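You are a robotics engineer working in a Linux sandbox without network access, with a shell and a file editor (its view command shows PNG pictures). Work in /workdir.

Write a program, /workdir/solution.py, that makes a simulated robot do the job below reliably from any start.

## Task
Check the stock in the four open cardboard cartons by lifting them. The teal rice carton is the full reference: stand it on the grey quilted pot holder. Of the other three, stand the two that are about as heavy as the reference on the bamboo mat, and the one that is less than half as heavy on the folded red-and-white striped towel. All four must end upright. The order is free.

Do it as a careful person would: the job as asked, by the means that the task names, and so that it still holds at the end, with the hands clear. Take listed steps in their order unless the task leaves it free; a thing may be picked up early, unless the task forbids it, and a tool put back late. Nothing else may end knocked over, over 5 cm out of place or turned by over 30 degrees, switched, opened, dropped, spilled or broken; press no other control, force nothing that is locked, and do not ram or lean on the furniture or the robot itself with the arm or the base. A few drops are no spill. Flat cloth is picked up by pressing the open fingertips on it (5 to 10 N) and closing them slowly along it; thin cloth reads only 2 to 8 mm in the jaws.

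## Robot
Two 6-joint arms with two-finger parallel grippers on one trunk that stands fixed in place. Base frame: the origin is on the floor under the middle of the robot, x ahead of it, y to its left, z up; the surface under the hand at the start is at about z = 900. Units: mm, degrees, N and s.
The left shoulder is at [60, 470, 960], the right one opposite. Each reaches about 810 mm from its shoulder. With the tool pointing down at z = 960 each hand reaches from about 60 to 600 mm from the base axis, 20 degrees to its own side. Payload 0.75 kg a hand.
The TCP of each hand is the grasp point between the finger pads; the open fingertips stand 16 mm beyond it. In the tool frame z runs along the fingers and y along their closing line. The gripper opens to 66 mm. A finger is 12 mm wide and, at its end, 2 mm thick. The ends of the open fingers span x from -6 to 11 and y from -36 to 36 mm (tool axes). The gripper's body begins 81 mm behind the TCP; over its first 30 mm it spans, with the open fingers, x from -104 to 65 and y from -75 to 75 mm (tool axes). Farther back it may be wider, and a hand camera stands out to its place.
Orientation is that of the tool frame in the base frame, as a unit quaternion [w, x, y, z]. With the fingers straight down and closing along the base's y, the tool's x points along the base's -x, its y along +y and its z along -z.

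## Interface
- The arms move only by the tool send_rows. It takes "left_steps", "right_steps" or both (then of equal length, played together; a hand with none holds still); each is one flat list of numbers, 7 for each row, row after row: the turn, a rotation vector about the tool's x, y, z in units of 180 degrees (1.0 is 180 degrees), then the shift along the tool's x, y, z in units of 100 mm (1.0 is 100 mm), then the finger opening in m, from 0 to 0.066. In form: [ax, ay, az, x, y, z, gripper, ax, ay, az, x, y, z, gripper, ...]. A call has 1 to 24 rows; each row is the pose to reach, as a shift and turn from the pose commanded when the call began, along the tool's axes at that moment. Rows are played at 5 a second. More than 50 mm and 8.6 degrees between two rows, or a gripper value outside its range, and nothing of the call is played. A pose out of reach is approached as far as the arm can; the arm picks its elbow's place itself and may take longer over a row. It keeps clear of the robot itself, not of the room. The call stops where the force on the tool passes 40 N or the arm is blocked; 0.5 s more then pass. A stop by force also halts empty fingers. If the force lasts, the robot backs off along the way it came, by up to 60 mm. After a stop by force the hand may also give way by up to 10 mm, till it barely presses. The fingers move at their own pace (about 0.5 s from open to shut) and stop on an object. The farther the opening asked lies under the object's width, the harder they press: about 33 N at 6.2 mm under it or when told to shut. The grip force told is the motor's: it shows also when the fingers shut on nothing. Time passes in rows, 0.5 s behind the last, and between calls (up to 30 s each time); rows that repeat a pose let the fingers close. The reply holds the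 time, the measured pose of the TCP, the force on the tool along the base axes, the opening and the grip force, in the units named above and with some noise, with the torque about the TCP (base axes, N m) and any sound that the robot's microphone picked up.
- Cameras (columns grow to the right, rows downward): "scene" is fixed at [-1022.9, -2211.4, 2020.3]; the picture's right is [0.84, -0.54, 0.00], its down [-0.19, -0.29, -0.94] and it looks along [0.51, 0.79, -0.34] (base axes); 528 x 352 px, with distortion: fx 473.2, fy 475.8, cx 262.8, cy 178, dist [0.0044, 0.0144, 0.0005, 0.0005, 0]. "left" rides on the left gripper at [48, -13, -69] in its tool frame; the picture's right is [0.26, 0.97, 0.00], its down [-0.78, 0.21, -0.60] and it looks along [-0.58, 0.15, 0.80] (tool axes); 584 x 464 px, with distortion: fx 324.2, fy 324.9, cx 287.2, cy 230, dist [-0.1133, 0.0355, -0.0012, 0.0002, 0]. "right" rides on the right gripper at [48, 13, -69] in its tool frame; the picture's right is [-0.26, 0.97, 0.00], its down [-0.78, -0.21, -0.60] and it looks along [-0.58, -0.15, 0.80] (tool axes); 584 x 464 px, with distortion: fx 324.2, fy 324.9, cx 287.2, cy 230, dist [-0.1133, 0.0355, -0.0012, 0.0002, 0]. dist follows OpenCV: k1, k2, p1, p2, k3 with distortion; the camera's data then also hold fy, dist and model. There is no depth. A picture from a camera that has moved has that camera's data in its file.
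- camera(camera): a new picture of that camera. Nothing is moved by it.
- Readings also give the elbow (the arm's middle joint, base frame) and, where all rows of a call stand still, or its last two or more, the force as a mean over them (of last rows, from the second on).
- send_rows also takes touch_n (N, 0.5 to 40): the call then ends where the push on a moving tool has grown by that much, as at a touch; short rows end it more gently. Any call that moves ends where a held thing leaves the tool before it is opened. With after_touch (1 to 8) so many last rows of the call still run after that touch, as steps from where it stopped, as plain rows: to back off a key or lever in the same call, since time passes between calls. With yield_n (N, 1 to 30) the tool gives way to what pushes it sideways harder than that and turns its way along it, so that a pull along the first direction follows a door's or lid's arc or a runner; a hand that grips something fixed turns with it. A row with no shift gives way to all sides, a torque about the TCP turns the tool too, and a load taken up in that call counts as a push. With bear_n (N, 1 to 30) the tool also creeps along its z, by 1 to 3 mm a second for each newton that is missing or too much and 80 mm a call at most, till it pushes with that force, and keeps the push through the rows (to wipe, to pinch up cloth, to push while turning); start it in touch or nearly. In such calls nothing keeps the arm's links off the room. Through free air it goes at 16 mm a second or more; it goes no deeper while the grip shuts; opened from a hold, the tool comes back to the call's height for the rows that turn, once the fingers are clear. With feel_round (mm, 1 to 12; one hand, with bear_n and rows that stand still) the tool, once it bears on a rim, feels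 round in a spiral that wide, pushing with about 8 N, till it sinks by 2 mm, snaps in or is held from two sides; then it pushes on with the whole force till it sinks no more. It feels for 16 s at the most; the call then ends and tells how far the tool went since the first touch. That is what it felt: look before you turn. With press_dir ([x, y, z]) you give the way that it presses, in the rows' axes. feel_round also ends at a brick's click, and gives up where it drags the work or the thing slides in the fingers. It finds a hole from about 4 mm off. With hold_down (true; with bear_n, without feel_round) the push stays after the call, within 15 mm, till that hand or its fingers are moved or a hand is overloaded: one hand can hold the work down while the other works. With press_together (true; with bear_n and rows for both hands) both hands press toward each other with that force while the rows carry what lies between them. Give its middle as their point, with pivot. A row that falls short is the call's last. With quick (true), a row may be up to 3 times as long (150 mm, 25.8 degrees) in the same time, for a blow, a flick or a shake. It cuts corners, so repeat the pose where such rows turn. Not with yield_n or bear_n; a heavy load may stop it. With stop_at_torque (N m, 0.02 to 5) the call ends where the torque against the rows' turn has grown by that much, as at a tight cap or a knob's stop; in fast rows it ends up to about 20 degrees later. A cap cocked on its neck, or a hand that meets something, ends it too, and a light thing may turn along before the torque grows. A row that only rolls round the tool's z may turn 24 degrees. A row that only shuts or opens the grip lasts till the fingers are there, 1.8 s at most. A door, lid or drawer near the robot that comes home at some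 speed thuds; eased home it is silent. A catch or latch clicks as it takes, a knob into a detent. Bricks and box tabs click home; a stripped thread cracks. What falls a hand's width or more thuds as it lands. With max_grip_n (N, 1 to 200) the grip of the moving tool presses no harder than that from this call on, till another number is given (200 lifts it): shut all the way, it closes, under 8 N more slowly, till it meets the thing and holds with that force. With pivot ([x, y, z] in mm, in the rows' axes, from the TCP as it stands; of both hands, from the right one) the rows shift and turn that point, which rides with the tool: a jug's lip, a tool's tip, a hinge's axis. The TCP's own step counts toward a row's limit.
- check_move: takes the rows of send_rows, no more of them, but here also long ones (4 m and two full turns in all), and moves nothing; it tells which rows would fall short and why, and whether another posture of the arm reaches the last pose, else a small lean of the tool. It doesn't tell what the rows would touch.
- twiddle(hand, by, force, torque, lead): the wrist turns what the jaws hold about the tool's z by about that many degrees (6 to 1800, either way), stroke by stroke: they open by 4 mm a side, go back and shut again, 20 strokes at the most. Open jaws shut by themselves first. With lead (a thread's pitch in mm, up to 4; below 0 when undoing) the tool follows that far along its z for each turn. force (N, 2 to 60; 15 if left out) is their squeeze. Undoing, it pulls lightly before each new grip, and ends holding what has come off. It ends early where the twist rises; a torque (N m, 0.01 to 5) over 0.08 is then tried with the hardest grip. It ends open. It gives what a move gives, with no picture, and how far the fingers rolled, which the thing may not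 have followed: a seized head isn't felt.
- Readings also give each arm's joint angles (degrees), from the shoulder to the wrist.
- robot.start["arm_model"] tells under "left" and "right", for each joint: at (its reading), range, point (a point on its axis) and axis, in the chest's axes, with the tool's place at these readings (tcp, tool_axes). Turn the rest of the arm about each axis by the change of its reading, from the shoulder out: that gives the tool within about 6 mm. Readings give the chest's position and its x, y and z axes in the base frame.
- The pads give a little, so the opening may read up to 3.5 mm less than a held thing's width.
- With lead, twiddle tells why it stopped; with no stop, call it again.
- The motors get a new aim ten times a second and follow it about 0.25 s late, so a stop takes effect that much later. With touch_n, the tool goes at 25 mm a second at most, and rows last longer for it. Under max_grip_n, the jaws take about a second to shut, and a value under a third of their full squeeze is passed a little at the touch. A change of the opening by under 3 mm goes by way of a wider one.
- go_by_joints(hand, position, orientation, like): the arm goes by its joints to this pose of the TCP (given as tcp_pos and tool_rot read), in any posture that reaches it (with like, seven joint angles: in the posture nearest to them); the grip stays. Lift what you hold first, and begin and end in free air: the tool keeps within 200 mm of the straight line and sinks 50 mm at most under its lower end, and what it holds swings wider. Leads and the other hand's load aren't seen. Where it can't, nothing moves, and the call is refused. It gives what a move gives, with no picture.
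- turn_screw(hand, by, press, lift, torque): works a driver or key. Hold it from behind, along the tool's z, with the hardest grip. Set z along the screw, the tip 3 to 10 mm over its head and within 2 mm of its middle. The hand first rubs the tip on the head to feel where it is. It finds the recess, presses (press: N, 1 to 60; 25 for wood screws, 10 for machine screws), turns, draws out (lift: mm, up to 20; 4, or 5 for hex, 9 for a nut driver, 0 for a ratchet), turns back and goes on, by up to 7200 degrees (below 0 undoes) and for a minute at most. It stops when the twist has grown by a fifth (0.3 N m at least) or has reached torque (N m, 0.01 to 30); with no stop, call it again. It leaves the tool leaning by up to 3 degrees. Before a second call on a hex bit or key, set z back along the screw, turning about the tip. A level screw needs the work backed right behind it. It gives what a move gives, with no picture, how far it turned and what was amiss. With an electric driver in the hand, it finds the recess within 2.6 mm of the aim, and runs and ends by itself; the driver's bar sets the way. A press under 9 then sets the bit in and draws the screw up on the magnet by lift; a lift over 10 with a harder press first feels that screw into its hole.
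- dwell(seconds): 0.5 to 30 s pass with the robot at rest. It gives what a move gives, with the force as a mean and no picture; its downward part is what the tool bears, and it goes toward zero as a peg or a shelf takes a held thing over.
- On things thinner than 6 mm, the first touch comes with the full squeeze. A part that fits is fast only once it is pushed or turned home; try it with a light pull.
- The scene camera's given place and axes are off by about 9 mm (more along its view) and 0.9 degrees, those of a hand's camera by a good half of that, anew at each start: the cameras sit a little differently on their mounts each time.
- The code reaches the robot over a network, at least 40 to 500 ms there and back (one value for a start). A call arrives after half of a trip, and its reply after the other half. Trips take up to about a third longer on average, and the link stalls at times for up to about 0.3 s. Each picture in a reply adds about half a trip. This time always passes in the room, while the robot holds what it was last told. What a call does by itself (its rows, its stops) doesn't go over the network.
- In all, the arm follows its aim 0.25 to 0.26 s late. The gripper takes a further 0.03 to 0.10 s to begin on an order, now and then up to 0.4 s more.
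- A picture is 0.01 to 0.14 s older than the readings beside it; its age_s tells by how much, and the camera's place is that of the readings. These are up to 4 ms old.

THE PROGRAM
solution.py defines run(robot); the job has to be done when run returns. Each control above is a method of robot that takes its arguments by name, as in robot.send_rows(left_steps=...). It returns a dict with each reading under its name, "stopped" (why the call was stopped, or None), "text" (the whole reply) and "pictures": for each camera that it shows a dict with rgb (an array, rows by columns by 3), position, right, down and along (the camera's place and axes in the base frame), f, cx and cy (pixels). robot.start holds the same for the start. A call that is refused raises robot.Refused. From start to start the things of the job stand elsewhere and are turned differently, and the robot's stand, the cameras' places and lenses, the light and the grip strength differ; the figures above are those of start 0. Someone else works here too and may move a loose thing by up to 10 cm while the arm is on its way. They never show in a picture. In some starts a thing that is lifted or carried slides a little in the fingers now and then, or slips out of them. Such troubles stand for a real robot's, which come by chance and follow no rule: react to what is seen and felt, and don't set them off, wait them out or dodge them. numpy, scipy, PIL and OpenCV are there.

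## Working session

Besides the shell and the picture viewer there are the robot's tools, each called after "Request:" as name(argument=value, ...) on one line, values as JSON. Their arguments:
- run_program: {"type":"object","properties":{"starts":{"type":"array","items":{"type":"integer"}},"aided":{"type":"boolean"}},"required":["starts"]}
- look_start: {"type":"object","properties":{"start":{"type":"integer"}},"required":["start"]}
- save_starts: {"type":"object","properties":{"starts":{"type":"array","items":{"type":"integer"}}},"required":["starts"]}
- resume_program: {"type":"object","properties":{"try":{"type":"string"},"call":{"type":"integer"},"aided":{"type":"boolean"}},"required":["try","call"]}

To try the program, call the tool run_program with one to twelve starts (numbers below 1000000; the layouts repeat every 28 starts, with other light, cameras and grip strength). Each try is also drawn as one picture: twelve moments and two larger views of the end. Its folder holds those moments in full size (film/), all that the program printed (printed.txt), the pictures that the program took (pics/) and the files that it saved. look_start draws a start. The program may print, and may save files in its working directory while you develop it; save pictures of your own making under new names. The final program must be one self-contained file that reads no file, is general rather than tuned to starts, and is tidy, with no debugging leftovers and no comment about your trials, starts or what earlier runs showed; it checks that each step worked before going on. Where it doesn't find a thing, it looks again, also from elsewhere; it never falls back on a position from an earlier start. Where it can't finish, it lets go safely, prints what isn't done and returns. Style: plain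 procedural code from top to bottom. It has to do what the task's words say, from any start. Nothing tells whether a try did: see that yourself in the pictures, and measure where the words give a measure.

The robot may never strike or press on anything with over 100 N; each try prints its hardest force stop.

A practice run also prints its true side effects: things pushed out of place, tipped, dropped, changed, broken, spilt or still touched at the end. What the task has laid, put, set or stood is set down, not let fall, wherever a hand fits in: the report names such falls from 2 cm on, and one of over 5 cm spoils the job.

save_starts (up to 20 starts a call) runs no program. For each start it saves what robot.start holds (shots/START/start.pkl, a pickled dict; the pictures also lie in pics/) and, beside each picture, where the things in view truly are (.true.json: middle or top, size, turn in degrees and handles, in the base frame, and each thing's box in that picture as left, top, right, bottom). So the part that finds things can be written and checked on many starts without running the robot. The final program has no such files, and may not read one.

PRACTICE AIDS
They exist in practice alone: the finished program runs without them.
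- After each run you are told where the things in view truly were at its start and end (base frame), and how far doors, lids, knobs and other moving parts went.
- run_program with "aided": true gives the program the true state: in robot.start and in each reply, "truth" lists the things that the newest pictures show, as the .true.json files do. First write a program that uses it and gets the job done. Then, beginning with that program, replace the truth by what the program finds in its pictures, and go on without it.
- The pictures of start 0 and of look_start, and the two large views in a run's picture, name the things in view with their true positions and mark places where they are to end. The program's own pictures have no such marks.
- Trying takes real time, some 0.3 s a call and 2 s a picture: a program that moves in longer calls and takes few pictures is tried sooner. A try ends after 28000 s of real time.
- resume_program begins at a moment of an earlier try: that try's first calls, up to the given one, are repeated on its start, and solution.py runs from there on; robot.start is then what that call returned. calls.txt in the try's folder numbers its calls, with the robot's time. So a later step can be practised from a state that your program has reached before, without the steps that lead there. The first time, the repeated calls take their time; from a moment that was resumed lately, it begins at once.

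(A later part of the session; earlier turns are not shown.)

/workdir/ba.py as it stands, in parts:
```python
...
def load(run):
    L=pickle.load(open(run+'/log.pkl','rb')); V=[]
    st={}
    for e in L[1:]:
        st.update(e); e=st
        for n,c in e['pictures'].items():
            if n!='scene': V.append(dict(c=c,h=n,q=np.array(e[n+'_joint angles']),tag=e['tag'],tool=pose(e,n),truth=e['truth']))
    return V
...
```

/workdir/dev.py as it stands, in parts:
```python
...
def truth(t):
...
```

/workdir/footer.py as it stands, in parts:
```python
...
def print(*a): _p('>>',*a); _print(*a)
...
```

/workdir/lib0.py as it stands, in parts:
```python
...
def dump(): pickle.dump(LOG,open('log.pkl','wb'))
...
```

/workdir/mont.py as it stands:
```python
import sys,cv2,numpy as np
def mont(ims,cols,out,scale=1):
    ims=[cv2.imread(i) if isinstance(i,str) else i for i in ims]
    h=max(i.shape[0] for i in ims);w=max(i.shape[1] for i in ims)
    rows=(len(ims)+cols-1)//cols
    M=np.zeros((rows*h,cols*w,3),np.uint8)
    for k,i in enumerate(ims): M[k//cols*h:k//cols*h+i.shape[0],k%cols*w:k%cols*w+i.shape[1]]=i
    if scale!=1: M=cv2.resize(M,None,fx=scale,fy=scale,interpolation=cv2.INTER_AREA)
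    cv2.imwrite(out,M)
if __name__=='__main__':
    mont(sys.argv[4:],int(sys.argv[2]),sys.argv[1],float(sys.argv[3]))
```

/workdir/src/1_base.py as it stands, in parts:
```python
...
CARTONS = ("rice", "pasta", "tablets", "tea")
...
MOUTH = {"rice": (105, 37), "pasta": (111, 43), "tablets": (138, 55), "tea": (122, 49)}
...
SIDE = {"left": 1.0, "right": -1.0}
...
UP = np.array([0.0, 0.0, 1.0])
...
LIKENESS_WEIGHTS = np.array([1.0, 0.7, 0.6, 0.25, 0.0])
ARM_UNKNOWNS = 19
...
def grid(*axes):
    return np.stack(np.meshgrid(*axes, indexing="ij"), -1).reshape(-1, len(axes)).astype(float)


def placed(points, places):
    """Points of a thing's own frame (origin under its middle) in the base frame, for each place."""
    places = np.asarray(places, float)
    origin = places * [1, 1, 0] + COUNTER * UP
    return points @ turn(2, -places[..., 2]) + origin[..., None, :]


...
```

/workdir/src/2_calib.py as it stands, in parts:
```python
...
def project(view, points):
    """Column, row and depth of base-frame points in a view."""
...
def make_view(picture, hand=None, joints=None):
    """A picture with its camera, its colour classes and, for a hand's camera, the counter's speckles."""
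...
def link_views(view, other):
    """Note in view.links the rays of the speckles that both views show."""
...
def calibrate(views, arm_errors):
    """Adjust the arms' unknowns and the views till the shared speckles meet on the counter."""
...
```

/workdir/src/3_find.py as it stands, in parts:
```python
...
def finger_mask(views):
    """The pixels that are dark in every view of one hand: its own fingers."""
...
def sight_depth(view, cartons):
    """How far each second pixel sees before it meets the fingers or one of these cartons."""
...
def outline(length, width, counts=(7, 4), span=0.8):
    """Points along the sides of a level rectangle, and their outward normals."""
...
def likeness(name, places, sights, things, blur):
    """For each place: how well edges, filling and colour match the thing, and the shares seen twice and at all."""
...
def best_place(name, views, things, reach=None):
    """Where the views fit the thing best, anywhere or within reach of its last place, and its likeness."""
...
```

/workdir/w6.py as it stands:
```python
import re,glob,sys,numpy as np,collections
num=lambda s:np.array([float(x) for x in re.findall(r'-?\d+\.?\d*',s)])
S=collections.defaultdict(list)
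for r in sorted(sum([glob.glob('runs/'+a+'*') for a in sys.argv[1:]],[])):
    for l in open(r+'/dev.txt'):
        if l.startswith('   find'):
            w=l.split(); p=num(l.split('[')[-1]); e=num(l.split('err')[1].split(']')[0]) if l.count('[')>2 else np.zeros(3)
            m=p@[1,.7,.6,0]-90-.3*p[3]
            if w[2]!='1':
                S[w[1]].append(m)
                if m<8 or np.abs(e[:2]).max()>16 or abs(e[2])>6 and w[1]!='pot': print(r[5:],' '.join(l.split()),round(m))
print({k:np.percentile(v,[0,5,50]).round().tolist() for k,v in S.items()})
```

```bash
cd /workdir && cat src/4_plan.py src/5_move.py
```

```text
# ---------------------------------------------------------------- planning

def hand_balls(hand, opening):
    """Balls (x, y, z in the tool frame, radius) that cover the gripper's body and its fingers."""
    body = [(54, -13 * SIDE[hand], -80, 17), (-88, 0, -123, 33), (-50, 0, -130, 24),
            (0, 0, -145, 42), (0, 0, -200, 45)]
    body += [(x, y, -96, 18) for x, y in grid((-14, 14), (-63, -32, 0, 32, 63))]
    fingers = [(2.5 + x * (7.5 + 0.17 * back), y * (opening / 2 + 1 + 0.18 * back), 16 - back, 1 + 0.2 * back)
               for x, y, back in grid((-1, 1), (-1, 1), (0, 20, 42, 66))]
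    return np.array(body), np.array(fingers)


def gap_to_box(points, size):
    """Distance from points of a standing thing's own frame to that thing, below 0 inside it."""
    beyond = abs(points) - np.multiply(size, [0.5, 0.5, 1])
    return np.linalg.norm(np.maximum(beyond, 0), axis=-1) + np.minimum(beyond.max(-1), 0)


def gap_to_cartons(points, things, but=None):
    gap = np.full(points.shape[:-1], 500.0)
    for name in CARTONS:
        if name in things and name != but:
            size = SIZE[name] + ground_under(things[name], things) * UP
            gap = np.minimum(gap, gap_to_box(seen_from(points, things[name]), size))
    return gap


def hand_gap(hand, position, axes, opening, things, but=None):
    """Least distance between the gripper and the cartons, for each pose."""
    balls = np.vstack(hand_balls(hand, opening))
    middles = position[..., None, :] + balls[:, :3] @ np.swapaxes(axes, -1, -2)
    return (gap_to_cartons(middles, things, but) - balls[:, 3]).min(-1)


def footprint(name, places):
    return placed(outline(*SIZE[name][:2], counts=(7, 3), span=1.0)[0], places)


def margin_on(pad, name, places, things):
    """How far inside the pad's edge a carton stands at each place, below 0 where it juts out."""
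    local = seen_from(footprint(name, places), things[pad])
    return (np.divide(SIZE[pad][:2], 2) - abs(local[..., :2])).min((-1, -2))


def grip_pose(grip, places, rise):
    """The tool's pose for a grip on a carton that is this high over the counter at each place."""
    position = placed(grip.tcp[None], places)[..., 0, :] + np.multiply.outer(rise, UP)
    return position, turn(2, places[..., 2]) @ grip.axes


def carry_pose(grip, places, things):
    """The pose for carrying. A carton that slips from there stands clear under the fingertips."""
    return grip_pose(grip, places, ground_under(places, things) + CARRY_HEIGHT)


def hover_pose(grip, places, things, over_rim):
    """The pose on the way in or out of a grip where the fingertips are this high over the rim."""
    half = (grip.depth + over_rim) / 2
    position, axes = grip_pose(grip, places, ground_under(places, things) + half)
    return position + half * axes[..., 2] / axes[..., 2:, 2], axes


def grips_on(name):
    """Ways to hold a carton over its middle: by either long wall or, if it is slim, across both."""
    length, width, height = SIZE[name]
    for hand in SIDE:
        body, _ = hand_balls(hand, 0)
        for heading, tilt, side in grid((0, 180), range(-65, 66, 5), (-1, 0, 1)):
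            play = (JAWS_WIDE - width) / 2 if side == 0 else 14.0
            axes = turn(2, heading) @ turn(1, 90 - tilt) @ TOOL_AHEAD
            past_end_wall = (length / 2 - 20) / np.tan(np.radians(abs(tilt) + 20)) - 7
            for depth in range(30, 17, -3):
                tcp = [0, side * (width - WALL) / 2, height - depth] - axes @ PINCH_POINT
                body_gap = (gap_to_box(tcp + body[:, :3] @ axes.T, SIZE[name]) - body[:, 3]).min()
                if play > 4 and body_gap > 8 and (side == 0 or depth < past_end_wall):
                    cost = abs(tilt - 5) / 50 + ((30 - depth) / 8) ** 2 + 3.4 * ramp(play, 9, 5) - 0.5 * (side == 0)
                    yield SimpleNamespace(hand=hand, tcp=tcp, axes=axes, depth=depth, cost=cost, tilt=tilt,
                                          width=WALL if side else width, play=play,
                                          opening=2 * play + (WALL if side else width))
                    break


def shortfall(value, least, ample):
    """A cost that is 0 from an ample value on, 1 at the least that will do and infinite under it."""
    return np.where(value < least, np.inf, ramp(value, ample, least) ** 2)


def strain(hand, pose, laden=False):
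    """A cost for joints near their limits and, with a load, for a nearly stretched arm."""
    joints = joints_for(hand, *pose)
    return 2 * shortfall(joint_margin(joints), 0, 22) + laden * (np.maximum(56 - joints[..., 2], 0) / 9) ** 2


def reach_cost(name, grip, places, things):
    """How awkward it is to take or leave the carton at each place with this grip."""
    cost = strain(grip.hand, carry_pose(grip, places, things), laden=True)
    able = np.isfinite(cost)
    if able.any():
        low = grip_pose(grip, places[able], ground_under(places[able], things))
        hover = hover_pose(grip, places[able], things, HOVER)
        gap = np.minimum(hand_gap(grip.hand, *low, grip.opening, things, name),
                         hand_gap(grip.hand, *hover, JAWS_WIDE, things, name))
        cost[able] = (np.max([cost[able], strain(grip.hand, low), strain(grip.hand, hover)], axis=0)
                      + 4 * shortfall(gap, 5, 30))
    return cost


def grip_costs(name, grips, things):
    """How awkward each grip is for lifting the carton. Leaning far out, the shoulder is too weak to lift."""
    leans = np.array([joints_for(grip.hand, *grip_pose(grip, things[name], 0))[1] for grip in grips])
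    return ([grip.cost + reach_cost(name, grip, things[name][None], things)[0] for grip in grips]
            + 5 * ramp(leans, 32, 42) ** 2)


def front_edge(things):
    """The counter reaches at least this near to the robot, since things stand on it."""
    return min(footprint(name, place)[:, 0].min() for name, place in things.items())


def low_route(name, grip, goal, things):
    """Places along the best way to carry the carton just over the counter, and that way's cost."""
    start = things[name]
    turning = wrap(goal[2] - start[2])
    share = np.linspace(0, 1, 16)[1:, None]
    routes = []
    for turned in (turning, turning - 360 * np.sign(turning)):
        end = np.r_[goal[:2], start[2] + turned]
        bends = grid((-50, 0, 70, 140), (-120, -50, 0, 50, 120), (0, turned / 2))
        for bend in np.vstack([start + bends, (start + end) / 2 + bends - turned / 2 * UP]):
            routes.append(np.vstack([start, start + share * (bend - start), bend + share * (end - bend)]))
    routes = np.array(routes)
    routes = routes[routes[..., 0].min(1) > front_edge(things) + 20]
    pose = carry_pose(grip, routes, things)
    jumps = abs(np.diff(joints_for(grip.hand, *pose), axis=1)).max((1, 2))
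    gap = np.minimum(gap_to_cartons(footprint(name, routes), things, name).min(-1),
                     hand_gap(grip.hand, *pose, grip.width, things, name))
    steps = np.linalg.norm(np.diff(routes, axis=1), axis=-1) + 0.1
    toll = 1 + strain(grip.hand, pose, laden=True) + 8 * shortfall(gap, min(gap[0, 0] - 3, 16), 50)
    cost = (toll[:, 1:] * steps).sum(1) / 500 + np.where(jumps > 60, np.inf, 0)
    return routes[cost.argmin()], cost.min()


def with_room(name, places, cost, things):
    """The places that are free of the other cartons, and their cost with the crowding added."""
    cost = cost + 2 * shortfall(gap_to_cartons(footprint(name, places), things, name).min(-1), 24, 100)
    return places[np.isfinite(cost)], cost[np.isfinite(cost)]


def places_on(pad, name, things):
    """Free places for a carton on a pad, with a cost for standing near its edge."""
    length, width, _ = SIZE[pad]
    spots = grid(np.linspace(-0.42, 0.42, 25) * length, np.linspace(-0.36, 0.36, 17) * width, [0])
    places = (placed(spots, things[pad])[:, None] * [1, 1, 0]
              + np.outer(things[pad][2] + np.arange(0, 360, 15), UP)).reshape(-1, 3)
    margin = margin_on(pad, name, places, things)
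    ample = min(margin.max(), 45)
    off_middle = np.linalg.norm(places[:, :2] - things[pad][:2], axis=1) * (pad != "mat")
    return with_room(name, places, 3 * shortfall(margin, min(6, ample - 6), ample) + off_middle / 15, things)


def stopovers(name, things):
    """Free places on the bare counter between the arms, where a carton can change grips or hands."""
    places = grid(range(300, 521, 30), range(-300, 301, 40), range(0, 360, 20))
    feet = footprint(name, places)
    room = np.min([feet[..., 0] - front_edge(things) + 5]
                  + [gap_to_box(seen_from(feet, things[pad]), SIZE[pad]) for pad in PADS if pad in things], axis=(0, 2))
    return with_room(name, places, shortfall(room, 5, 25), things)


def cost_to_follower(places, follower, pad, things):
    """How much harder each of these places on the pad makes it for the carton that comes next."""
    grips = list(grips_on(follower))
    spots, spot_costs = places_on(pad, follower, things)
    alone = {name: place for name, place in things.items() if name in PADS or name == follower}
    costs = np.min([np.full(len(spots), 12.0)]
                   + [cost + spot_costs + reach_cost(follower, grip, spots, alone)
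                      for grip, cost in zip(grips, grip_costs(follower, grips, alone)) if cost < 12], axis=0)
    spots, costs = spots[costs < 12], costs[costs < 12]
    apart = np.linalg.norm(places[:, None, :2] - spots[:, :2], axis=-1)
    return (costs + 12 * ramp(apart, 135, 100)).min(1, initial=12) - costs.min(initial=12)


def plan_carry(name, grips, places, place_costs, things):
    """The cheapest of these grips with a way to one of these places, or None."""
    effort = np.linalg.norm(places[:, :2] - things[name][:2], axis=1) + abs(wrap(places[:, 2] - things[name][2]))
    options = []
    for grip, cost in zip(grips, grip_costs(name, grips, things)):
        if np.isfinite(cost):
            totals = cost + place_costs + reach_cost(name, grip, places, things)
            for _ in range(3):
                if np.isfinite(totals).any():
                    k = (totals + effort / 500).argmin()
                    options.append((totals[k] + effort[k] / 700, totals[k], grip, places[k]))
                    totals[np.linalg.norm(places - places[k], axis=1) < 60] = np.inf
    best, lowest = None, np.inf
    for at_least, cost, grip, place in sorted(options, key=lambda option: option[0])[:25]:
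        if at_least < lowest - 0.3:
            route, route_cost = low_route(name, grip, place, things)
            if cost + route_cost < lowest:
                lowest = cost + route_cost
                best = SimpleNamespace(name=name, grip=grip, route=route, cost=lowest)
    return best


def plan_move(name, pad, follower, things):
    """A plan that takes a standing carton to its pad or, where that is safer, to a stopover first."""
    grips = list(grips_on(name))
    places, place_costs = places_on(pad, name, things)
    if not len(places):
        return None
    if follower:
        place_costs += cost_to_follower(places, follower, pad, things)
    plans = [plan_carry(name, grips, places, place_costs, things)]
    if plans[0] is None or plans[0].cost > 2 * REGRIP_COST:
        stops, stop_costs = stopovers(name, things)
        onward = np.min([grip.cost + reach_cost(name, grip, stops, things)
                         + (place_costs + reach_cost(name, grip, places, things)).min() for grip in grips], axis=0)
        first = plan_carry(name, grips, stops, stop_costs + onward + REGRIP_COST, things)
        second = first and plan_carry(name, grips, places, place_costs, {**things, name: first.route[-1]})
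        if second:
            first.cost = max(first.cost, REGRIP_COST + second.cost)
            plans.append(first)
    return min(filter(None, plans), key=lambda plan: plan.cost, default=None)


def pad_for(name, weights):
    """The pad that a carton belongs on. Till the weights tell, the smallest is taken for the light one."""
    if name == REFERENCE:
        return "pot holder"
    in_between = LIGHT_SHARE * weights.get(REFERENCE, LIKELY_FULL_WEIGHT)
    light = min(set(CARTONS) - {REFERENCE}, key=lambda other: (weights.get(other, in_between), np.prod(SIZE[other])))
    return "towel" if name == light else "mat"


def unfinished(things, weights):
    """The cartons that aren't both weighed and seen standing on their pad."""
    def stands_on(pad, name):
        return name in things and pad in things and margin_on(pad, name, things[name], things) > -OVERHANG

    return [name for name in CARTONS if name not in weights or not stands_on(pad_for(name, weights), name)]


def next_move(things, weights, failures):
    """The plan for the first carton that is easy to move, else for the least awkward one."""
    waiting = {name: pad_for(name, weights) for name in unfinished(things, weights) if name in things}
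    plans = []
    for name, pad in waiting.items():
        follower = next((other for other in waiting if other != name and waiting[other] == pad), None)
        plan = plan_move(name, pad, follower, things) if pad in things else None
        if plan:
            plan.cost += failures[name] - 3 * (name == REFERENCE)
            plans.append(plan)
            if plan.cost < 2:
                break
    return min(plans, key=lambda plan: plan.cost, default=None)


# ---------------------------------------------------------------- moving the arms

def read_joints(cell, hand):
    return np.delete(np.array(cell.reading[hand + "_joint angles"], float), 2)


def misreading(cell, hand, joints):
    """Shift and turn from the tool's pose as the joints read it to its true pose."""
    return error_basis(hand, joints, arm_at(hand, joints).tcp)[:, :-6] @ cell.arm_errors[hand][:-6]


def true_pose(cell, hand):
    joints = read_joints(cell, hand)
    arm, change = arm_at(hand, joints), misreading(cell, hand, joints)
    return arm.tcp + change[:3], from_rotvec(change[3:]) @ arm.axes


def joints_to_read(cell, hand, pose):
    """What the joints read when the tool truly is at this pose."""
    change = misreading(cell, hand, joints_for(hand, *pose))
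    return joints_for(hand, pose[0] - change[:3], from_rotvec(-change[3:]) @ pose[1])


def paced(hand, stations, pace):
    """Rows of joint angles through the stations that ease in and out and keep under pace mm a row."""
    stations = np.array(stations)
    between = np.linspace(0, len(stations) - 1, 200)
    fine = np.transpose([np.interp(between, range(len(stations)), angles) for angles in stations.T])
    arm = arm_at(hand, fine)
    turns = np.linalg.norm(to_rotvec(arm.axes[1:] @ arm.axes[:-1].transpose(0, 2, 1)), axis=1)
    way = np.r_[0, np.cumsum(np.maximum(np.linalg.norm(np.diff(arm.tcp, axis=0), axis=1), 5.5 * turns) + 1e-6)]
    share = np.linspace(0, 1, 1 + int(np.ceil(1.5 * way[-1] / pace)))[1:]
    eased = share ** 2 * (3 - 2 * share) * way[-1]
    return np.transpose([np.interp(eased, way, angles) for angles in fine.T])


def play(cell, hand, stations, pace, rest=1):
    """Take the joints through these readings. Tells whether the arm ran to the end.

    The soft joints rest off their commands. The commands keep the present offset and cross each
    joint's backlash as it turns round.
    """
    now = read_joints(cell, hand)
    lead = cell.aim[hand] - now
    rows = np.vstack([now, now, paced(hand, [now, *stations], pace)] + [stations[-1]] * rest)
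    slack = [cell.slack[hand]]
    for k, row in enumerate(rows):
        ahead = rows[min(k + 3, len(rows) - 1)] - row
        slack.append(np.clip(slack[-1] + np.clip(ahead / 0.15, -0.7, 0.7), -1, 1))
    aims = np.clip(rows + lead + np.subtract(slack[1:], slack[0]) * BACKLASH,
                   np.minimum(JOINT_LOW - JOINT_SPARE, now), np.maximum(JOINT_HIGH + JOINT_SPARE, now))
    for batch in np.array_split(range(len(aims)), -(-len(aims) // 24)):
        base, goal = arm_at(hand, cell.aim[hand]), arm_at(hand, aims[batch])
        steps = np.c_[to_rotvec(base.axes.T @ goal.axes) / 180, (goal.tcp - base.tcp) @ base.axes / 100,
                      np.full(len(batch), cell.jaws[hand] / 1000)]
        cell.reading.pop(hand + "_mean force", None)
        cell.reading.update(cell.robot.send_rows(**{hand + "_steps": steps.ravel().tolist()}))
        if cell.reading["stopped"]:
            cell.aim[hand], cell.slack[hand] = read_joints(cell, hand), np.zeros(6)
            return False
        cell.aim[hand], cell.slack[hand] = aims[batch[-1]], slack[batch[-1] + 1]
    return True


def move(cell, hand, poses, pace):
    """Take the tool through these true poses. Gives the way that is left to the last one."""
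    play(cell, hand, [joints_to_read(cell, hand, pose) for pose in poses], pace)
    return poses[-1][0] - true_pose(cell, hand)[0]


def settle(cell, hand, pose, tolerance):
    """Move to a pose in free air and correct till it is met within the tolerance, by the tool's axes."""
    for _ in range(5):
        miss = move(cell, hand, [pose], 20)
        if (abs(miss @ pose[1]) < tolerance).all():
            return
    if np.linalg.norm(miss) > 12:
        raise RuntimeError(f"the {hand} hand doesn't get to its pose")


def set_jaws(cell, hand, opening):
    cell.jaws[hand] = opening
    if not any(play(cell, hand, [read_joints(cell, hand)], 10) for _ in range(3)):
        raise RuntimeError("the jaws were stopped")


def travel(cell, hand, goal):
    """Take the empty hand to these joint angles, leaning the arm back as far as the cartons need."""
    for _ in range(5):
        now = read_joints(cell, hand)
        for lean in (0, 8, 16, 24, 32):
            stations = [now, now - lean * LEAN_BACK, goal - lean * LEAN_BACK, goal]
            arm = arm_at(hand, np.vstack([now, paced(hand, stations, 15)]))
            gap = hand_gap(hand, arm.tcp, arm.axes, cell.jaws[hand], cell.things)
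            from_ends = np.linalg.norm(arm.tcp[:, None] - arm.tcp[[0, -1]], axis=-1)
            if (gap >= np.minimum(45, (gap[[0, -1]] - 5 + 0.2 * from_ends).min(1))).all():
                break
        if play(cell, hand, stations[1:], 32) and abs(read_joints(cell, hand) - goal).max() < 8:
            return
    raise RuntimeError(f"the {hand} arm doesn't get through")


def park(cell, hand):
    """Draw the hand back to its own side and open it. Naming the pose outright renews its command."""
    travel(cell, hand, LOOKOUTS[0])
    arm = arm_at(hand, LOOKOUTS[0])
    cell.reading.update(cell.robot.go_by_joints(
        hand=hand, position=arm.tcp.tolist(), like=np.insert(LOOKOUTS[0], 2, 0).tolist(),
        orientation=np.roll(Rotation.from_matrix(arm.axes).as_quat(), 1).tolist()))
    cell.aim[hand], cell.slack[hand] = LOOKOUTS[0], np.zeros(6)
    if cell.jaws[hand] < JAWS_WIDE:
        set_jaws(cell, hand, JAWS_WIDE)


def felt_support(cell, hand):
    """The upward push on the tool, read along the slant on which the joints' friction shows least."""
    outward = np.cross(arm_at(hand, read_joints(cell, hand)).hinges[1], UP)
    return cell.reading.get(hand + "_mean force", cell.reading[hand + "_contact_force"]) @ (UP - 0.65 * outward)


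def felt_load(cell, hand, sense):
    """The downward pull on the tool, from strokes in which the joints' friction cancels; None if stopped.

    The strokes go up and back for a sense of 1, down and back for -1.
    """
    pushes = []
    for way in (sense, -sense) * 2:
        joints = read_joints(cell, hand)
        arm = arm_at(hand, joints)
        stroke = arm_at(hand, joints - way * WEIGHING_STROKE).wrist - arm.wrist
        if not play(cell, hand, [joints_for(hand, arm.tcp + stroke, arm.axes)], 10, rest=3):
            return None
        pushes.append(felt_support(cell, hand))
    return -np.mean(pushes)
```

```bash
cd /workdir && cat t13.py; echo -----; cat t10.py; echo ----; cat mk.sh fin.sh; ls runs | tail -30; ls runs/030_start518; cat runs/030_start518/printed.txt
```

```text
from dev import *
L=pickle.load(open('runs/031_start518/log.pkl','rb')); st={}; S=[]
for e in L:
    st.update(e)
    for n,c in e['pictures'].items():
        if n!='scene' and e['tag']=='survey' and len(S)<4: S.append(make_view(c,n,np.delete(st[n+'_joint angles'],2)))
m=finger_mask(S); rows=[]
for v in S:
    rgb=cv2.GaussianBlur(v.rgb.astype(np.float32),(0,0),.8)+1; spots=on_counter(v.eye,v.rays@v.axes.T); near=(abs(spots[...,0]-500)<250)&(abs(spots[...,1])<600); s=rgb[::2,::2]
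    pale=(s.min(-1)>.75*s.max(-1))&(s.min(-1)>80); print(np.percentile(s[pale&near],60,axis=0),len(v.speckles))
    g=lambda a:cv2.cvtColor((np.clip(a,0,1)*255).astype(np.uint8),cv2.COLOR_GRAY2BGR)
    rows.append(np.vstack([np.where((pale&near)[...,None],v.rgb[::2,::2,::-1],0).astype(np.uint8),np.dstack([(np.clip(v.maps[k],0,1)*255).astype(np.uint8)[::2,::2] for k in('tablets','pot holder','mat')])|(m[::2,::2,None]*np.uint8(60))]))
cv2.imwrite('v/s518b.png',np.hstack(rows)); print('holder',S[0].rgb[190:230,240:280].mean((0,1)),'counter',S[0].rgb[300:340,260:300].mean((0,1)),'mat',np.median(S[2].rgb[150:250,220:300],(0,1)))
-----
from dev import *
import dev
cv2.setNumThreads(1)
src=open('src/3_find.py').read().replace("return max(results, key=lambda result: result[1] @ LIKENESS_WEIGHTS)","RES[:]=results; return max(results, key=lambda result: result[1] @ LIKENESS_WEIGHTS)")
RES=[]; exec(src)
runs=sorted(os.path.dirname(f) for b in sys.argv[2:] for f in glob.glob(f'runs/{b}_*/log.pkl'))[::-1][int(sys.argv[1])::2]
for run in runs:
    L=pickle.load(open(run+'/log.pkl','rb')); st={}; S=[]
    for e in L:
        st.update(e)
        for n,c in e['pictures'].items():
            if n!='scene' and e['tag']=='survey' and len(S)<8:
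                v=make_view(c,n,np.delete(st[n+'_joint angles'],2)); v.truth=truth(e['truth'])
                for o in S: link_views(v,o)
                S.append(v)
    calibrate(S,{h:np.zeros(ARM_UNKNOWNS) for h in SIDE})
    for h in SIDE:
        m=finger_mask([v for v in S if v.hand==h])
        for v in S:
            if v.hand==h: v.hidden=m
    T={}; [T.update(v.truth) for v in S]; th={}; o=[]; t=time.time()
    for n in sorted(SIZE,key=lambda n:-SIZE[n][2]):
        th[n],s=best_place(n,S,th)
        d=np.array([np.linalg.norm(r[0][:2]-T[n][:2]) for r in RES]); sc=np.array([r[1]@LIKENESS_WEIGHTS for r in RES])
        lk=''
        if n=='tea':
            lk=' lk%.2f'%pooled([sample(v,sight_depth(v,{k:th[k] for k in th if k!=n}),'hollow',placed(grid((-11,0,11),(-11,0,11),[78]),th[n][None])) for v in S],0.0)[0].mean()
        o.append(f"{n[:3]} {sc[d<30].max(initial=0):.2f}/{sc[d>90].max(initial=0):.1f}#{np.argmax(d<30)}"+lk)
    print(run[5:8],run[14:],' '.join(o).replace('#0','').replace('/0.0',''),round(time.time()-t),flush=True)
----
cat src/*.py footer.py > solution.py
python3 -c "
import glob
open('solution.py','w').write('\n\n\n'.join(open(f).read().strip('\n') for f in sorted(glob.glob('src/*.py')))+'\n')"
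python3 -m py_compile solution.py; md5sum solution.py
026_start307
026_start308
026_start309
026_start310
027_start300
028_start106
028_start3
028_start300
028_start31
029_start423
029_start425
029_start426
029_start427
029_start428
029_start430
029_start431
029_start432
029_start433
030_start518
030_start519
030_start521
030_start522
030_start523
030_start524
030_start525
030_start526
030_start527
030_start530
030_start536
031_start518
calls.txt
film
film.png
pics
printed.txt
solution.py
The tea carton needs another go: it isn't where it was.
The tea carton needs another go: it isn't where it was.
The pasta carton weighs 5.7 N.
The tea carton needs another go: it isn't where it was.
The rice carton weighs 5.8 N.
The tablets carton weighs 6.6 N.
The tea carton weighs 1.9 N.
```

```bash
cd /workdir && cat footer.py; cat dev.py; cat r.sh; cat runs/030_start518/calls.txt | sed -n 55,80p | cut -c1-160; cat runs/030_start518/pics/067_right.json
```

```text
# ================= DEV FOOTER
import pickle as _pk, time as _tm, traceback as _tb
np.set_printoptions(suppress=True,precision=1,linewidth=200)
_LOG=[]; _T={}; _OUT=[]; _S=SimpleNamespace(cell=None,tag='',clock=0)
_N={'frag':'rice','past':'pasta','dish':'tablets','tea ':'tea','bamb':'mat','fold':'towel','pot ':'pot holder'}
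def _p(*a): _OUT.append(' '.join(str(x) for x in a))
class _Proxy:
    def __init__(s,r): s.r=r; s.start=r.start; s.Refused=r.Refused; s.note('start',r.start)
    def note(s,n,r):
        e=dict(r); e['tag']=_S.tag; e['call']=n; _LOG.append(e); _S.clock=r.get('clock',_S.clock)
        t=r.get('truth') or []
        for x in (t['things'] if isinstance(t,dict) else t):
            k=_N.get(x['name'][:4])
            if k and 'yaw' in x and 'rack' not in x['name']:
                v=np.array([*x['centre'],x['yaw'],x['tilt']]); v[2]-=900+SIZE[k][2]/2
                if k in _T and np.abs(v-_T[k])[:3].max()>3 and not (_S.tag.split()+[''])[0] in('lift','carry','set_down','dip') : _p('   !! moved',k,_T[k],'->',v,'in',_S.tag,'call',len(_LOG)-1)
                elif k in _T and np.abs(v-_T[k])[:3].max()>3 and k not in _S.tag: _p('   !! moved other',k,_T[k],'->',v,'in',_S.tag,'call',len(_LOG)-1)
                _T[k]=v
        if r.get('stopped'): _p('   !! STOP',len(_LOG)-1,_S.tag,r['stopped'][:90])
    def __getattr__(s,n):
        def f(**k):
            r=getattr(s.r,n)(**k); s.note(n,r); return r
        return f
def _wrap(n,before=None,after=None):
    g=globals()[n]
    def f(*a,**k):
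        if before: before(*a,**k)
        r=g(*a,**k)
        if after: after(r,*a,**k)
        return r
    globals()[n]=f
def _tag(t): _S.tag=t; _p('--',t,'call',len(_LOG)-1,'t',_S.clock)
def _err(n,p):
    if n not in _T: return ''
    d=p-_T[n][[0,1,3]]; d[2]=wrap(d[2],180 if n in CARTONS else 90)
    if n=='pot holder': d[:2]-=(turn(2,_T[n][3])@[0,-9.5,0])[:2]
    return d
def _sv(cell): _S.cell=cell; _tag('survey')
_wrap('survey',_sv,lambda r,cell:_p('   links',[len(v.links) for v in cell.views],'cross',sum(o.hand!=v.hand for v in cell.views for o,_,_ in v.links)))
_wrap('best_place',None,lambda r,n,views,things,reach=None:_p('   find',n,len(views),len(views[-1].links),reach,r[0],'err',_err(n,r[0]),(r[1]*100).astype(int)))
for _n in ('close_in','grasp','carry'):
    _wrap(_n,lambda cell,name,*a,_n=_n:_tag(_n+' '+name),(lambda r,cell,name,*a:_tag('lift '+name)) if _n=='grasp' else None)
_wrap('shift_carton',lambda cell,p:_p('PLAN',p.name,p.grip.hand,'tilt',p.grip.tilt,'depth',p.grip.depth,'w',p.grip.width,p.route[0],p.route[15],p.route[-1],'cost',round(p.cost,1)))
def _mv(r,cell,hand,poses,pace):
    n=_S.tag.split()[-1]; R=cell.reading
    _p('   mv',len(_LOG)-1,'miss',r,'y%.1f'%(r@poses[-1][1][:,1]),'pos',true_pose(cell,hand)[0],'el',round(read_joints(cell,hand)[2]),'F',np.round(R[hand+'_contact_force']).astype(int),'S%.1f'%felt_support(cell,hand),'g',R[hand+'_grip_width'],R[hand+'_finger_force'],'T',_T.get(n,''))
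_wrap('move',None,_mv)
_wrap('felt_load',None,lambda r,cell,hand,s:_p('   load',r and round(r,2)))
_wrap('lower',lambda cell,name,grip,f:_tag(('dip ' if f>0 else 'set_down ')+name),lambda r,cell,name,grip,f:f<0 and _tag('let_go '+name))
_run=run; _print=print
def print(*a): _p('>>',*a); _print(*a)
def run(robot):
    t=_tm.process_time()
    try: _run(_Proxy(robot))
    except Exception: _p(_tb.format_exc()); raise
    finally:
        _p('cpu',round(_tm.process_time()-t)); open('dev.txt','w').write('\n'.join(_OUT)+'\n'); _pk.dump(_LOG,open('log.pkl','wb'))
import glob,pickle,time,sys,os
import numpy as np
np.set_printoptions(suppress=True,precision=1,linewidth=170)
exec(''.join(open(f).read() for f in sorted(glob.glob('/workdir/src/*.py'))))
from mont import mont
NAMES={'frag':'rice','past':'pasta','dish':'tablets','tea ':'tea','bamb':'mat','fold':'towel','pot ':'pot holder'}
def truth(t):
    o={}
    for x in t:
        n=NAMES.get(x['name'][:4])
        if n and 'yaw' in x and 'rack' not in x['name']:
            p=np.array([x['centre'][0],x['centre'][1],x['yaw']])
            if n=='pot holder': p[:2]+=(turn(2,p[2])@[0,-9.5,0])[:2]
            o[n]=p
    return o
def loadviews(run):
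    L=pickle.load(open(run+'/log.pkl','rb')); st={}; V=[]
    for e in L:
        st.update(e)
        for n,c in e['pictures'].items():
            if n!='scene' and e['tag']!='start':
                v=make_view(c,n,np.delete(st[n+'_joint angles'],2)); v.tag=e['tag']; v.truth=truth(e['truth']); v.q=np.delete(st[n+'_joint angles'],2); V.append(v)
    return V
def calibrated(run):
    V=loadviews(run); err={h:np.zeros(ARM_UNKNOWNS) for h in SIDE}; S=[v for v in V if v.tag=='survey']
    for i,v in enumerate(S):
        for o in S[:i]: link_views(v,o)
    calibrate(S,err)
    return V,S,err
def ortho(v,place,z,half=(110,70),k=2):
    P=placed(np.c_[grid(np.arange(-half[1],half[1],1/k),np.arange(-half[0],half[0],1/k))[:,::-1],np.full(4*half[0]*half[1]*k*k,z)],place)
    u,w,d=project(v,P); sh=(2*half[1]*k,2*half[0]*k)
    return cv2.remap(v.rgb[...,::-1],u.reshape(sh),w.reshape(sh),cv2.INTER_LINEAR)
python3 rep.py $1 > v/r.txt; grep -v "^  [a-z][a-z][a-z] [lr] .*looks2.* gerr\[[ -]*[0-5] [ -]*[0-5] [ -]*[0-7]\].* h[23][0-9]-[34][0-9] .*F[123][0-9]$" v/r.txt | sed 's/cpu.*//; s/ t[01]\b//g'; python3 w6.py $1 | grep -v "towel . . 120\|holder . . 120"; date
55 168.8 s send_rows
56 169.1 s camera
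57 172.9 s send_rows
58 173.3 s camera
59 176.6 s send_rows
60 176.9 s camera
61 180.1 s send_rows
62 180.4 s camera
63 185.6 s send_rows
64 186.7 s go_by_joints
65 188.5 s send_rows
66 189.0 s camera
67 192.9 s send_rows
68 193.2 s camera
69 196.5 s send_rows
70 196.8 s camera
71 200.2 s send_rows
72 200.5 s camera
73 206.0 s send_rows
74 207.1 s go_by_joints
75 220.5 s send_rows
76 220.8 s camera
77 224.9 s send_rows
78 225.2 s camera
79 228.9 s send_rows
80 229.2 s camera
{"position": [416.2, -132.7, 1146.3], "right": [-0.2794, -0.9597, 0.0301], "down": [-0.7948, 0.2487, 0.5535], "along": [-0.5387, 0.1307, -0.8322], "f": 324.2, "cx": 287.2, "cy": 230.0, "fy": 324.9, "dist": [-0.1133, 0.0355, -0.0012, 0.0002, 0], "model": "radial", "age_s": 0.035}
```

View /workdir/runs/030_start518/film.png

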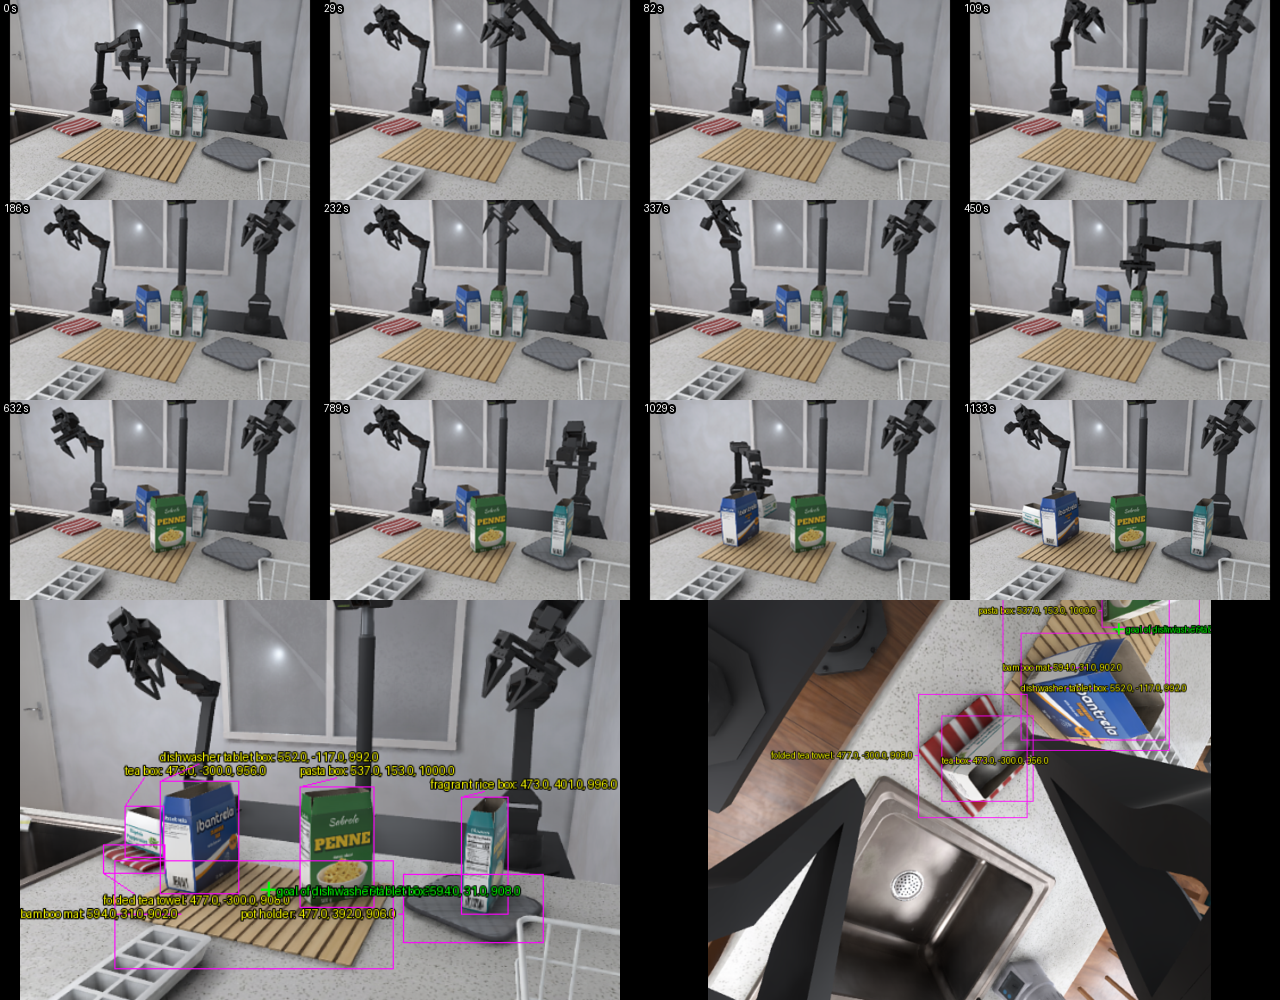

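```bash
cd /workdir && sh mk.sh && tail -3 solution.py
```

```text
    except Exception: _p(_tb.format_exc()); raise
    finally:
        _p('cpu',round(_tm.process_time()-t)); open('dev.txt','w').write('\n'.join(_OUT)+'\n'); _pk.dump(_LOG,open('log.pkl','wb'))
```

Request:
run_program(starts=[518,433,530], aided=true)

```text
start 518: the program ran to its end; ended at 1062 s after 426 calls; force stops 0; side effects: none; picture: runs/032_start518/film.png
truly, at the start (base frame, mm): fragrant rice box middle [342.0, 230.0, 985.0], turned 0.0 degrees; pot holder middle [477.0, 392.0, 906.0], turned 65.0 degrees; tea box middle [342.0, -130.0, 939.0], turned 0.0 degrees; folded tea towel middle [477.0, -300.0, 908.0], turned -107.0 degrees; pasta box middle [367.0, 144.0, 995.0], turned 5.0 degrees; bamboo mat middle [594.0, 31.0, 902.0], turned -90.0 degrees; dishwasher tablet box middle [348.0, -6.0, 987.0], turned -138.0 degrees
truly, at the end (base frame, mm): fragrant rice box middle [471.0, 402.0, 996.0], turned -13.0 degrees; pot holder middle [477.0, 392.0, 906.0], turned 65.0 degrees; tea box middle [474.0, -301.0, 956.0], turned -106.0 degrees; folded tea towel middle [477.0, -300.0, 908.0], turned -107.0 degrees; pasta box middle [540.0, 152.0, 1000.0], turned -46.0 degrees; bamboo mat middle [594.0, 31.0, 902.0], turned -90.0 degrees; dishwasher tablet box middle [553.0, -116.0, 992.0], turned 179.0 degrees
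The tea carton needs another go: it isn't where it was.
The tea carton needs another go: it isn't where it was.
The pasta carton weighs 5.6 N.
The rice carton weighs 6.0 N.
The tea carton needs another go: it isn't where it was.
The tablets carton weighs 6.7 N.
The tea carton weighs 1.5 N.

start 433: the program ran to its end; ended at 846 s after 418 calls; force stops 0; side effects: none; picture: runs/032_start433/film.png
truly, at the start (base frame, mm): fragrant rice box middle [380.0, 182.0, 985.0], turned 0.0 degrees; pot holder middle [412.0, 399.0, 906.0], turned 158.0 degrees; tea box middle [380.0, -178.0, 939.0], turned 0.0 degrees; folded tea towel middle [456.0, -453.0, 908.0], turned 25.0 degrees; pasta box middle [358.0, 59.0, 995.0], turned 153.0 degrees; bamboo mat middle [630.0, 2.0, 902.0], turned -90.0 degrees; dishwasher tablet box middle [400.0, -68.0, 987.0], turned -4.0 degrees
truly, at the end (base frame, mm): fragrant rice box middle [413.0, 413.0, 995.0], turned -22.0 degrees; pot holder middle [412.0, 399.0, 906.0], turned 158.0 degrees; tea box middle [458.0, -445.0, 956.0], turned -66.0 degrees; folded tea towel middle [457.0, -453.0, 908.0], turned 25.0 degrees; pasta box middle [591.0, 110.0, 1000.0], turned 134.0 degrees; bamboo mat middle [630.0, 2.0, 902.0], turned -90.0 degrees; dishwasher tablet box middle [587.0, -141.0, 992.0], turned 0.0 degrees
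The rice carton needs another go: it slipped out of the fingers.
The rice carton weighs 5.8 N.
The tea carton weighs 1.7 N.
The tablets carton needs another go: it slipped out of the fingers.
The tablets carton weighs 6.6 N.
The pasta carton needs another go: it slid down in the fingers.
The pasta carton weighs 5.8 N.

start 530: the program ran to its end; ended at 841 s after 378 calls; force stops 0; side effects: none; picture: runs/032_start530/film.png
truly, at the start (base frame, mm): fragrant rice box middle [451.0, -34.0, 985.0], turned -2.0 degrees; pot holder middle [568.0, 219.0, 906.0], turned -172.0 degrees; tea box middle [382.0, -349.0, 939.0], turned 175.0 degrees; folded tea towel middle [406.0, -540.0, 908.0], turned 35.0 degrees; pasta box middle [382.0, -122.0, 995.0], turned -160.0 degrees; bamboo mat middle [670.0, -200.0, 902.0], turned -90.0 degrees; dishwasher tablet box middle [403.0, -227.0, 987.0], turned 174.0 degrees
truly, at the end (base frame, mm): fragrant rice box middle [558.0, 232.0, 995.0], turned 143.0 degrees; pot holder middle [565.0, 218.0, 906.0], turned -172.0 degrees; tea box middle [408.0, -536.0, 956.0], turned 124.0 degrees; folded tea towel middle [406.0, -540.0, 908.0], turned 35.0 degrees; pasta box middle [641.0, -151.0, 1000.0], turned -150.0 degrees; bamboo mat middle [670.0, -200.0, 902.0], turned -90.0 degrees; dishwasher tablet box middle [641.0, -329.0, 992.0], turned 179.0 degrees
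The tea carton needs another go: it isn't where it was.
The tea carton weighs 1.6 N.
The tablets carton weighs 6.4 N.
The pasta carton weighs 5.2 N.
The rice carton weighs 5.7 N.
```

```bash
cd /workdir && sh fin.sh; for s in 518 433 530; do echo == $s; grep -B1 -A3 "close_in tea" runs/032_start$s/dev.txt | grep -v "  mv\|survey" | cut -c1-150; done; echo; echo ALL single-view finds tea; grep -h "find tea 1 " runs/02[2-8]_*/dev.txt | awk '{print}' | sed 's/.*err/err/' | head -80
```

```text
71af22dac0e66e96f13371a9ba48c911  solution.py
== 518
PLAN tea right tilt 20.0 depth 30 w 4.0 [ 339.5 -126.2    0.4] [ 353.9 -160.4    0.4] [ 468.2 -294.6 -105.7] cost 1.1
-- close_in tea call 46 t 114.0
   find tea 1 8 40 [ 343.2 -140.5   30.9] err [  1.2 -10.5  30.9] [35 84 82  0 81]
>> The tea carton needs another go: it isn't where it was.
-- set_down tea call 50 t 144.9
--
PLAN tea right tilt 20.0 depth 30 w 4.0 [ 339.2 -126.     0.3] [ 339.2 -176.     0.3] [ 467.7 -295.6 -196.3] cost 2.3
-- close_in tea call 94 t 254.0
   find tea 1 8 40 [ 343.8 -104.5  148. ] err [  1.8  25.5 -32. ] [39 83 77  0 86]
>> The tea carton needs another go: it isn't where it was.
-- set_down tea call 98 t 284.7
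--
PLAN tea right tilt 20.0 depth 30 w 4.0 [ 336.9 -126.2    0.4] [ 336.9 -176.2    0.4] [ 465.8 -295.6 -196.4] cost 3.3
-- close_in tea call 267 t 687.3
   find tea 1 3 40 [ 341.6 -104.   148.2] err [ -0.4  26.  -31.8] [38 85 76  0 86]
>> The tea carton needs another go: it isn't where it was.
-- set_down tea call 271 t 707.6
--
PLAN tea right tilt 5.0 depth 30 w 4.0 [ 336.5 -126.4    0.2] [ 351.8 -210.9  -53.1] [ 467.2 -295.4 -106.3] cost 3.8
-- close_in tea call 359 t 907.1
   find tea 1 7 40 [ 337.5 -127.   180.1] err [-4.5  3.   0.1] [ 81  78  68   0 100]
   load 1.94
== 433
PLAN tea right tilt 5.0 depth 30 w 4.0 [ 380.7 -177.8   -0.6] [ 380.7 -177.8   -0.6] [ 450.  -449.6  -65.8] cost 0.8
-- close_in tea call 126 t 259.5
   find tea 1 6 40 [ 378.2 -180.    -0.5] err [-1.8 -2.  -0.5] [ 92  92  69   0 100]
   load 1.98
== 530
PLAN tea right tilt 5.0 depth 30 w 4.0 [ 389.5 -346.8   -3.9] [ 400.7 -440.3  -30. ] [ 411.9 -533.8  -56.1] cost 0.4
-- close_in tea call 26 t 52.8
   find tea 1 5 40 [ 389.9 -345.3   -4.4] err [7.9 3.7 0.6] [ 89  87  52   0 100]
   !! moved tea [ 382. -349.    0.  175.    0.] -> [ 318. -327.    0.  175.    0.] in close_in tea call 29
   !! moved tea [ 318. -327.    0.  175.    0.] -> [ 312. -325.    0.  175.    0.] in close_in tea call 30
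   load 1.55
   find tea 1 0 40 [ 392.5 -324.4   -2.1] err [80.5  0.6  2.9] [51 69 78  0 68]
   find tea 1 5 40 [ 355.7 -324.9   90.3] err [ 43.7   0.1 -84.7] [38 72 58  0 86]
--
PLAN tea right tilt 15.0 depth 30 w 4.0 [ 319.8 -323.2   -3.5] [ 319.8 -323.2   -3.5] [ 412.1 -532.7  -56.6] cost 1.8
-- close_in tea call 58 t 141.2
   find tea 1 2 40 [ 319.6 -321.7   -4.3] err [7.6 3.3 0.7] [ 89  89  69   0 100]
   load 1.83

ALL single-view finds tea
err [-0.1  1.3  1.2] [ 93  95  66 100]
err [ 1.9  3.5 -0.1] [70 92 43 63]
err [3.8 2.8 0.5] [ 95  89  67 100]
err [ 4.6  2.3 -1.2] [67 83 48 63]
err [-4.1  2.8  0.1] [93 87 79 95]
err [-4.8  6.3 -0.6] [75 93 83 77]
err [ 1.4 -2.1 -0.2] [ 89  94  62 100]
err [ 4.  -2.4 -0.5] [70 88 41 63]
err [-3.7  0.5  1. ] [ 86  95  79 100]
err [28.8 36.1 57.6] [34 54 80 81]
err [ -1.2  25.3 -50.3] [ 39  82  71 100]
err [-2.6  1.3  0.7] [ 90  92  66 100]
err [-0.9  0.2 -0.4] [68 77 40 63]
err [-1.   2.1  0.6] [ 88  91  57 100]
err [-3.4  2.5 -1.6] [58 75 57 54]
err [ 1.9 -1.6 -0.8] [ 91  92  79 100]
err [5.1 1.8 1.4] [62 81 40 59]
err [ 3.5 -2.8  2.3] [ 92  85  73 100]
err [ 4.5 -1.  -0.8] [60 93 66 63]
err [-0.3  1.1  1.1] [ 86  81  73 100]
err [ 2.   1.2 -0.5] [68 83 58 63]
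err [7.2 1.2 0.3] [ 93  94  59 100]
err [ 7.6  1.7 -0.8] [69 84 56 63]
err [5.5 6.5 1.1] [ 90  93  66 100]
err [11.1  4.1 -0.5] [63 83 40 59]
err [ 4.2 -3.2  0. ] [ 94  91  67 100]
err [ 6.4 -3.6 -1.1] [69 84 49 63]
err [ 4.  -3.   2.3] [ 91  86  73 100]
err [ 31.8  36.9 -81.7] [44 66 57 90]
err [-29.5  21.   66.9] [ 27  78  62 100]
err [ 5.  -2.8  0.7] [ 87  91  74 100]
err [ 7.5 -1.  -0.3] [66 80 68 63]
err [6.9 1.1 0.6] [ 93  93  61 100]
err [ 7.6  1.5 -0.8] [69 85 53 63]
err [ 3.5 -3.   0. ] [ 95  85  67 100]
err [ 5.  -3.3  0. ] [81 81 81 81]
err [-4.6  2.3  1. ] [ 86  92  65 100]
err [-2.8  1.3 -0.8] [67 84 55 63]
err [-1.  -3.9  0.2] [ 93  92  67 100]
err [ 1.5 -3.8 -1.3] [69 87 43 63]
err [-1.1 -4.   0.4] [ 87  94  59 100]
err [ 0.1 -4.8 -1.2] [65 78 45 59]
err [-3.5 -4.9 -0.4] [ 88  92  69 100]
err [-1.3 -4.8 -1.8] [62 84 42 59]
err [-0.4  2.8  0.6] [ 89  94  72 100]
err [1.3 2.2 0.2] [66 77 40 59]
err [ 5.6  3.1 -0.1] [ 75  87  83 100]
err [15.1  3.1 -0.4] [44 88 81 59]
err [-0.8  4.9  0.6] [ 92  90  71 100]
err [ 1.8  5.1 -0.3] [67 80 55 63]
err [0.1 1.3 1. ] [ 89  93  72 100]
err [11.2  2.3  0.5] [50 88 49 63]
err [  3.2 -12.2  -0.9] [ 89  87  83 100]
err [  6.1 -13.5  -0.8] [66 83 40 59]
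```

```bash
cd /workdir && cat > t14.py <<'E'
from dev import *
L=pickle.load(open('runs/032_start518/log.pkl','rb')); st={}; S=[]
for e in L:
    st.update(e)
    for n,c in e['pictures'].items():
        if n!='scene' and e['tag']!='start' and not (S and S[-1].tag.startswith('close')):
            v=make_view(c,n,np.delete(st[n+'_joint angles'],2)); v.tag=e['tag']; v.truth=truth(e['truth'])
            for o in S: link_views(v,o)
            S.append(v)
calibrate(S,{h:np.zeros(ARM_UNKNOWNS) for h in SIDE})
for h in SIDE:
    m=finger_mask([v for v in S[:-1] if v.hand==h])
    for v in S:
        if v.hand==h: v.hidden=m
T={}; [T.update(v.truth) for v in S]
pickle.dump((S[-1].rgb,{k:getattr(S[-1],k) for k in 'lens dist eye axes rays maps hidden'.split()},T),open('v/c518.pkl','wb'))
v=S[-1]
d=sight_depth(v,{k:T[k] for k in CARTONS if k!='tea'})
for p in ([339.5,-126.2,.4],T['tea']):
  for blur in (2.3,3,4.6,6.2): print(p,blur,(100*likeness('tea',np.array([p]),[(v,d)],T,blur)).astype(int))
tr=T['tea']+grid(range(-20,21,2),range(-20,21,2),range(-6,7,2))
pa=likeness('tea',tr,[(v,d)],T,2.3); k=(pa@LIKENESS_WEIGHTS).argmax(); print(tr[k],(100*pa[k]).astype(int))
print(best_place('tea',[v],T,40))
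im=v.rgb[...,::-1].copy()
e,_=outline(*MOUTH['tea']); u,w,_=project(v,placed(e+78*UP,T['tea']))
for a,b in zip(u,w): cv2.circle(im,(int(a),int(b)),2,(0,0,255),-1)
g=lambda a:cv2.cvtColor((np.clip(a,0,1)*255).astype(np.uint8),cv2.COLOR_GRAY2BGR)
cv2.imwrite('v/c518.png',np.hstack([im,g(v.maps['hollow']*(1-.5*v.hidden))]))
E
python3 t14.py
```

```text
[339.5, -126.2, 0.4] 2.3 [[ 45  85  77   0 100]]
[339.5, -126.2, 0.4] 3 [[ 46  85  77   0 100]]
[339.5, -126.2, 0.4] 4.6 [[ 31  85  77   0 100]]
[339.5, -126.2, 0.4] 6.2 [[  9  85  77   0 100]]
[ 342. -130.    0.] 2.3 [[-19  83  74   0 100]]
[ 342. -130.    0.] 3 [[  0  83  74   0 100]]
[ 342. -130.    0.] 4.6 [[ 49  83  74   0 100]]
[ 342. -130.    0.] 6.2 [[ 34  83  74   0 100]]
[ 338. -128.    0.] [ 69  83  76   0 100]
(array([ 338.5, -127.7,   -0. ]), array([0.7, 0.8, 0.8, 0. , 1. ]))
```

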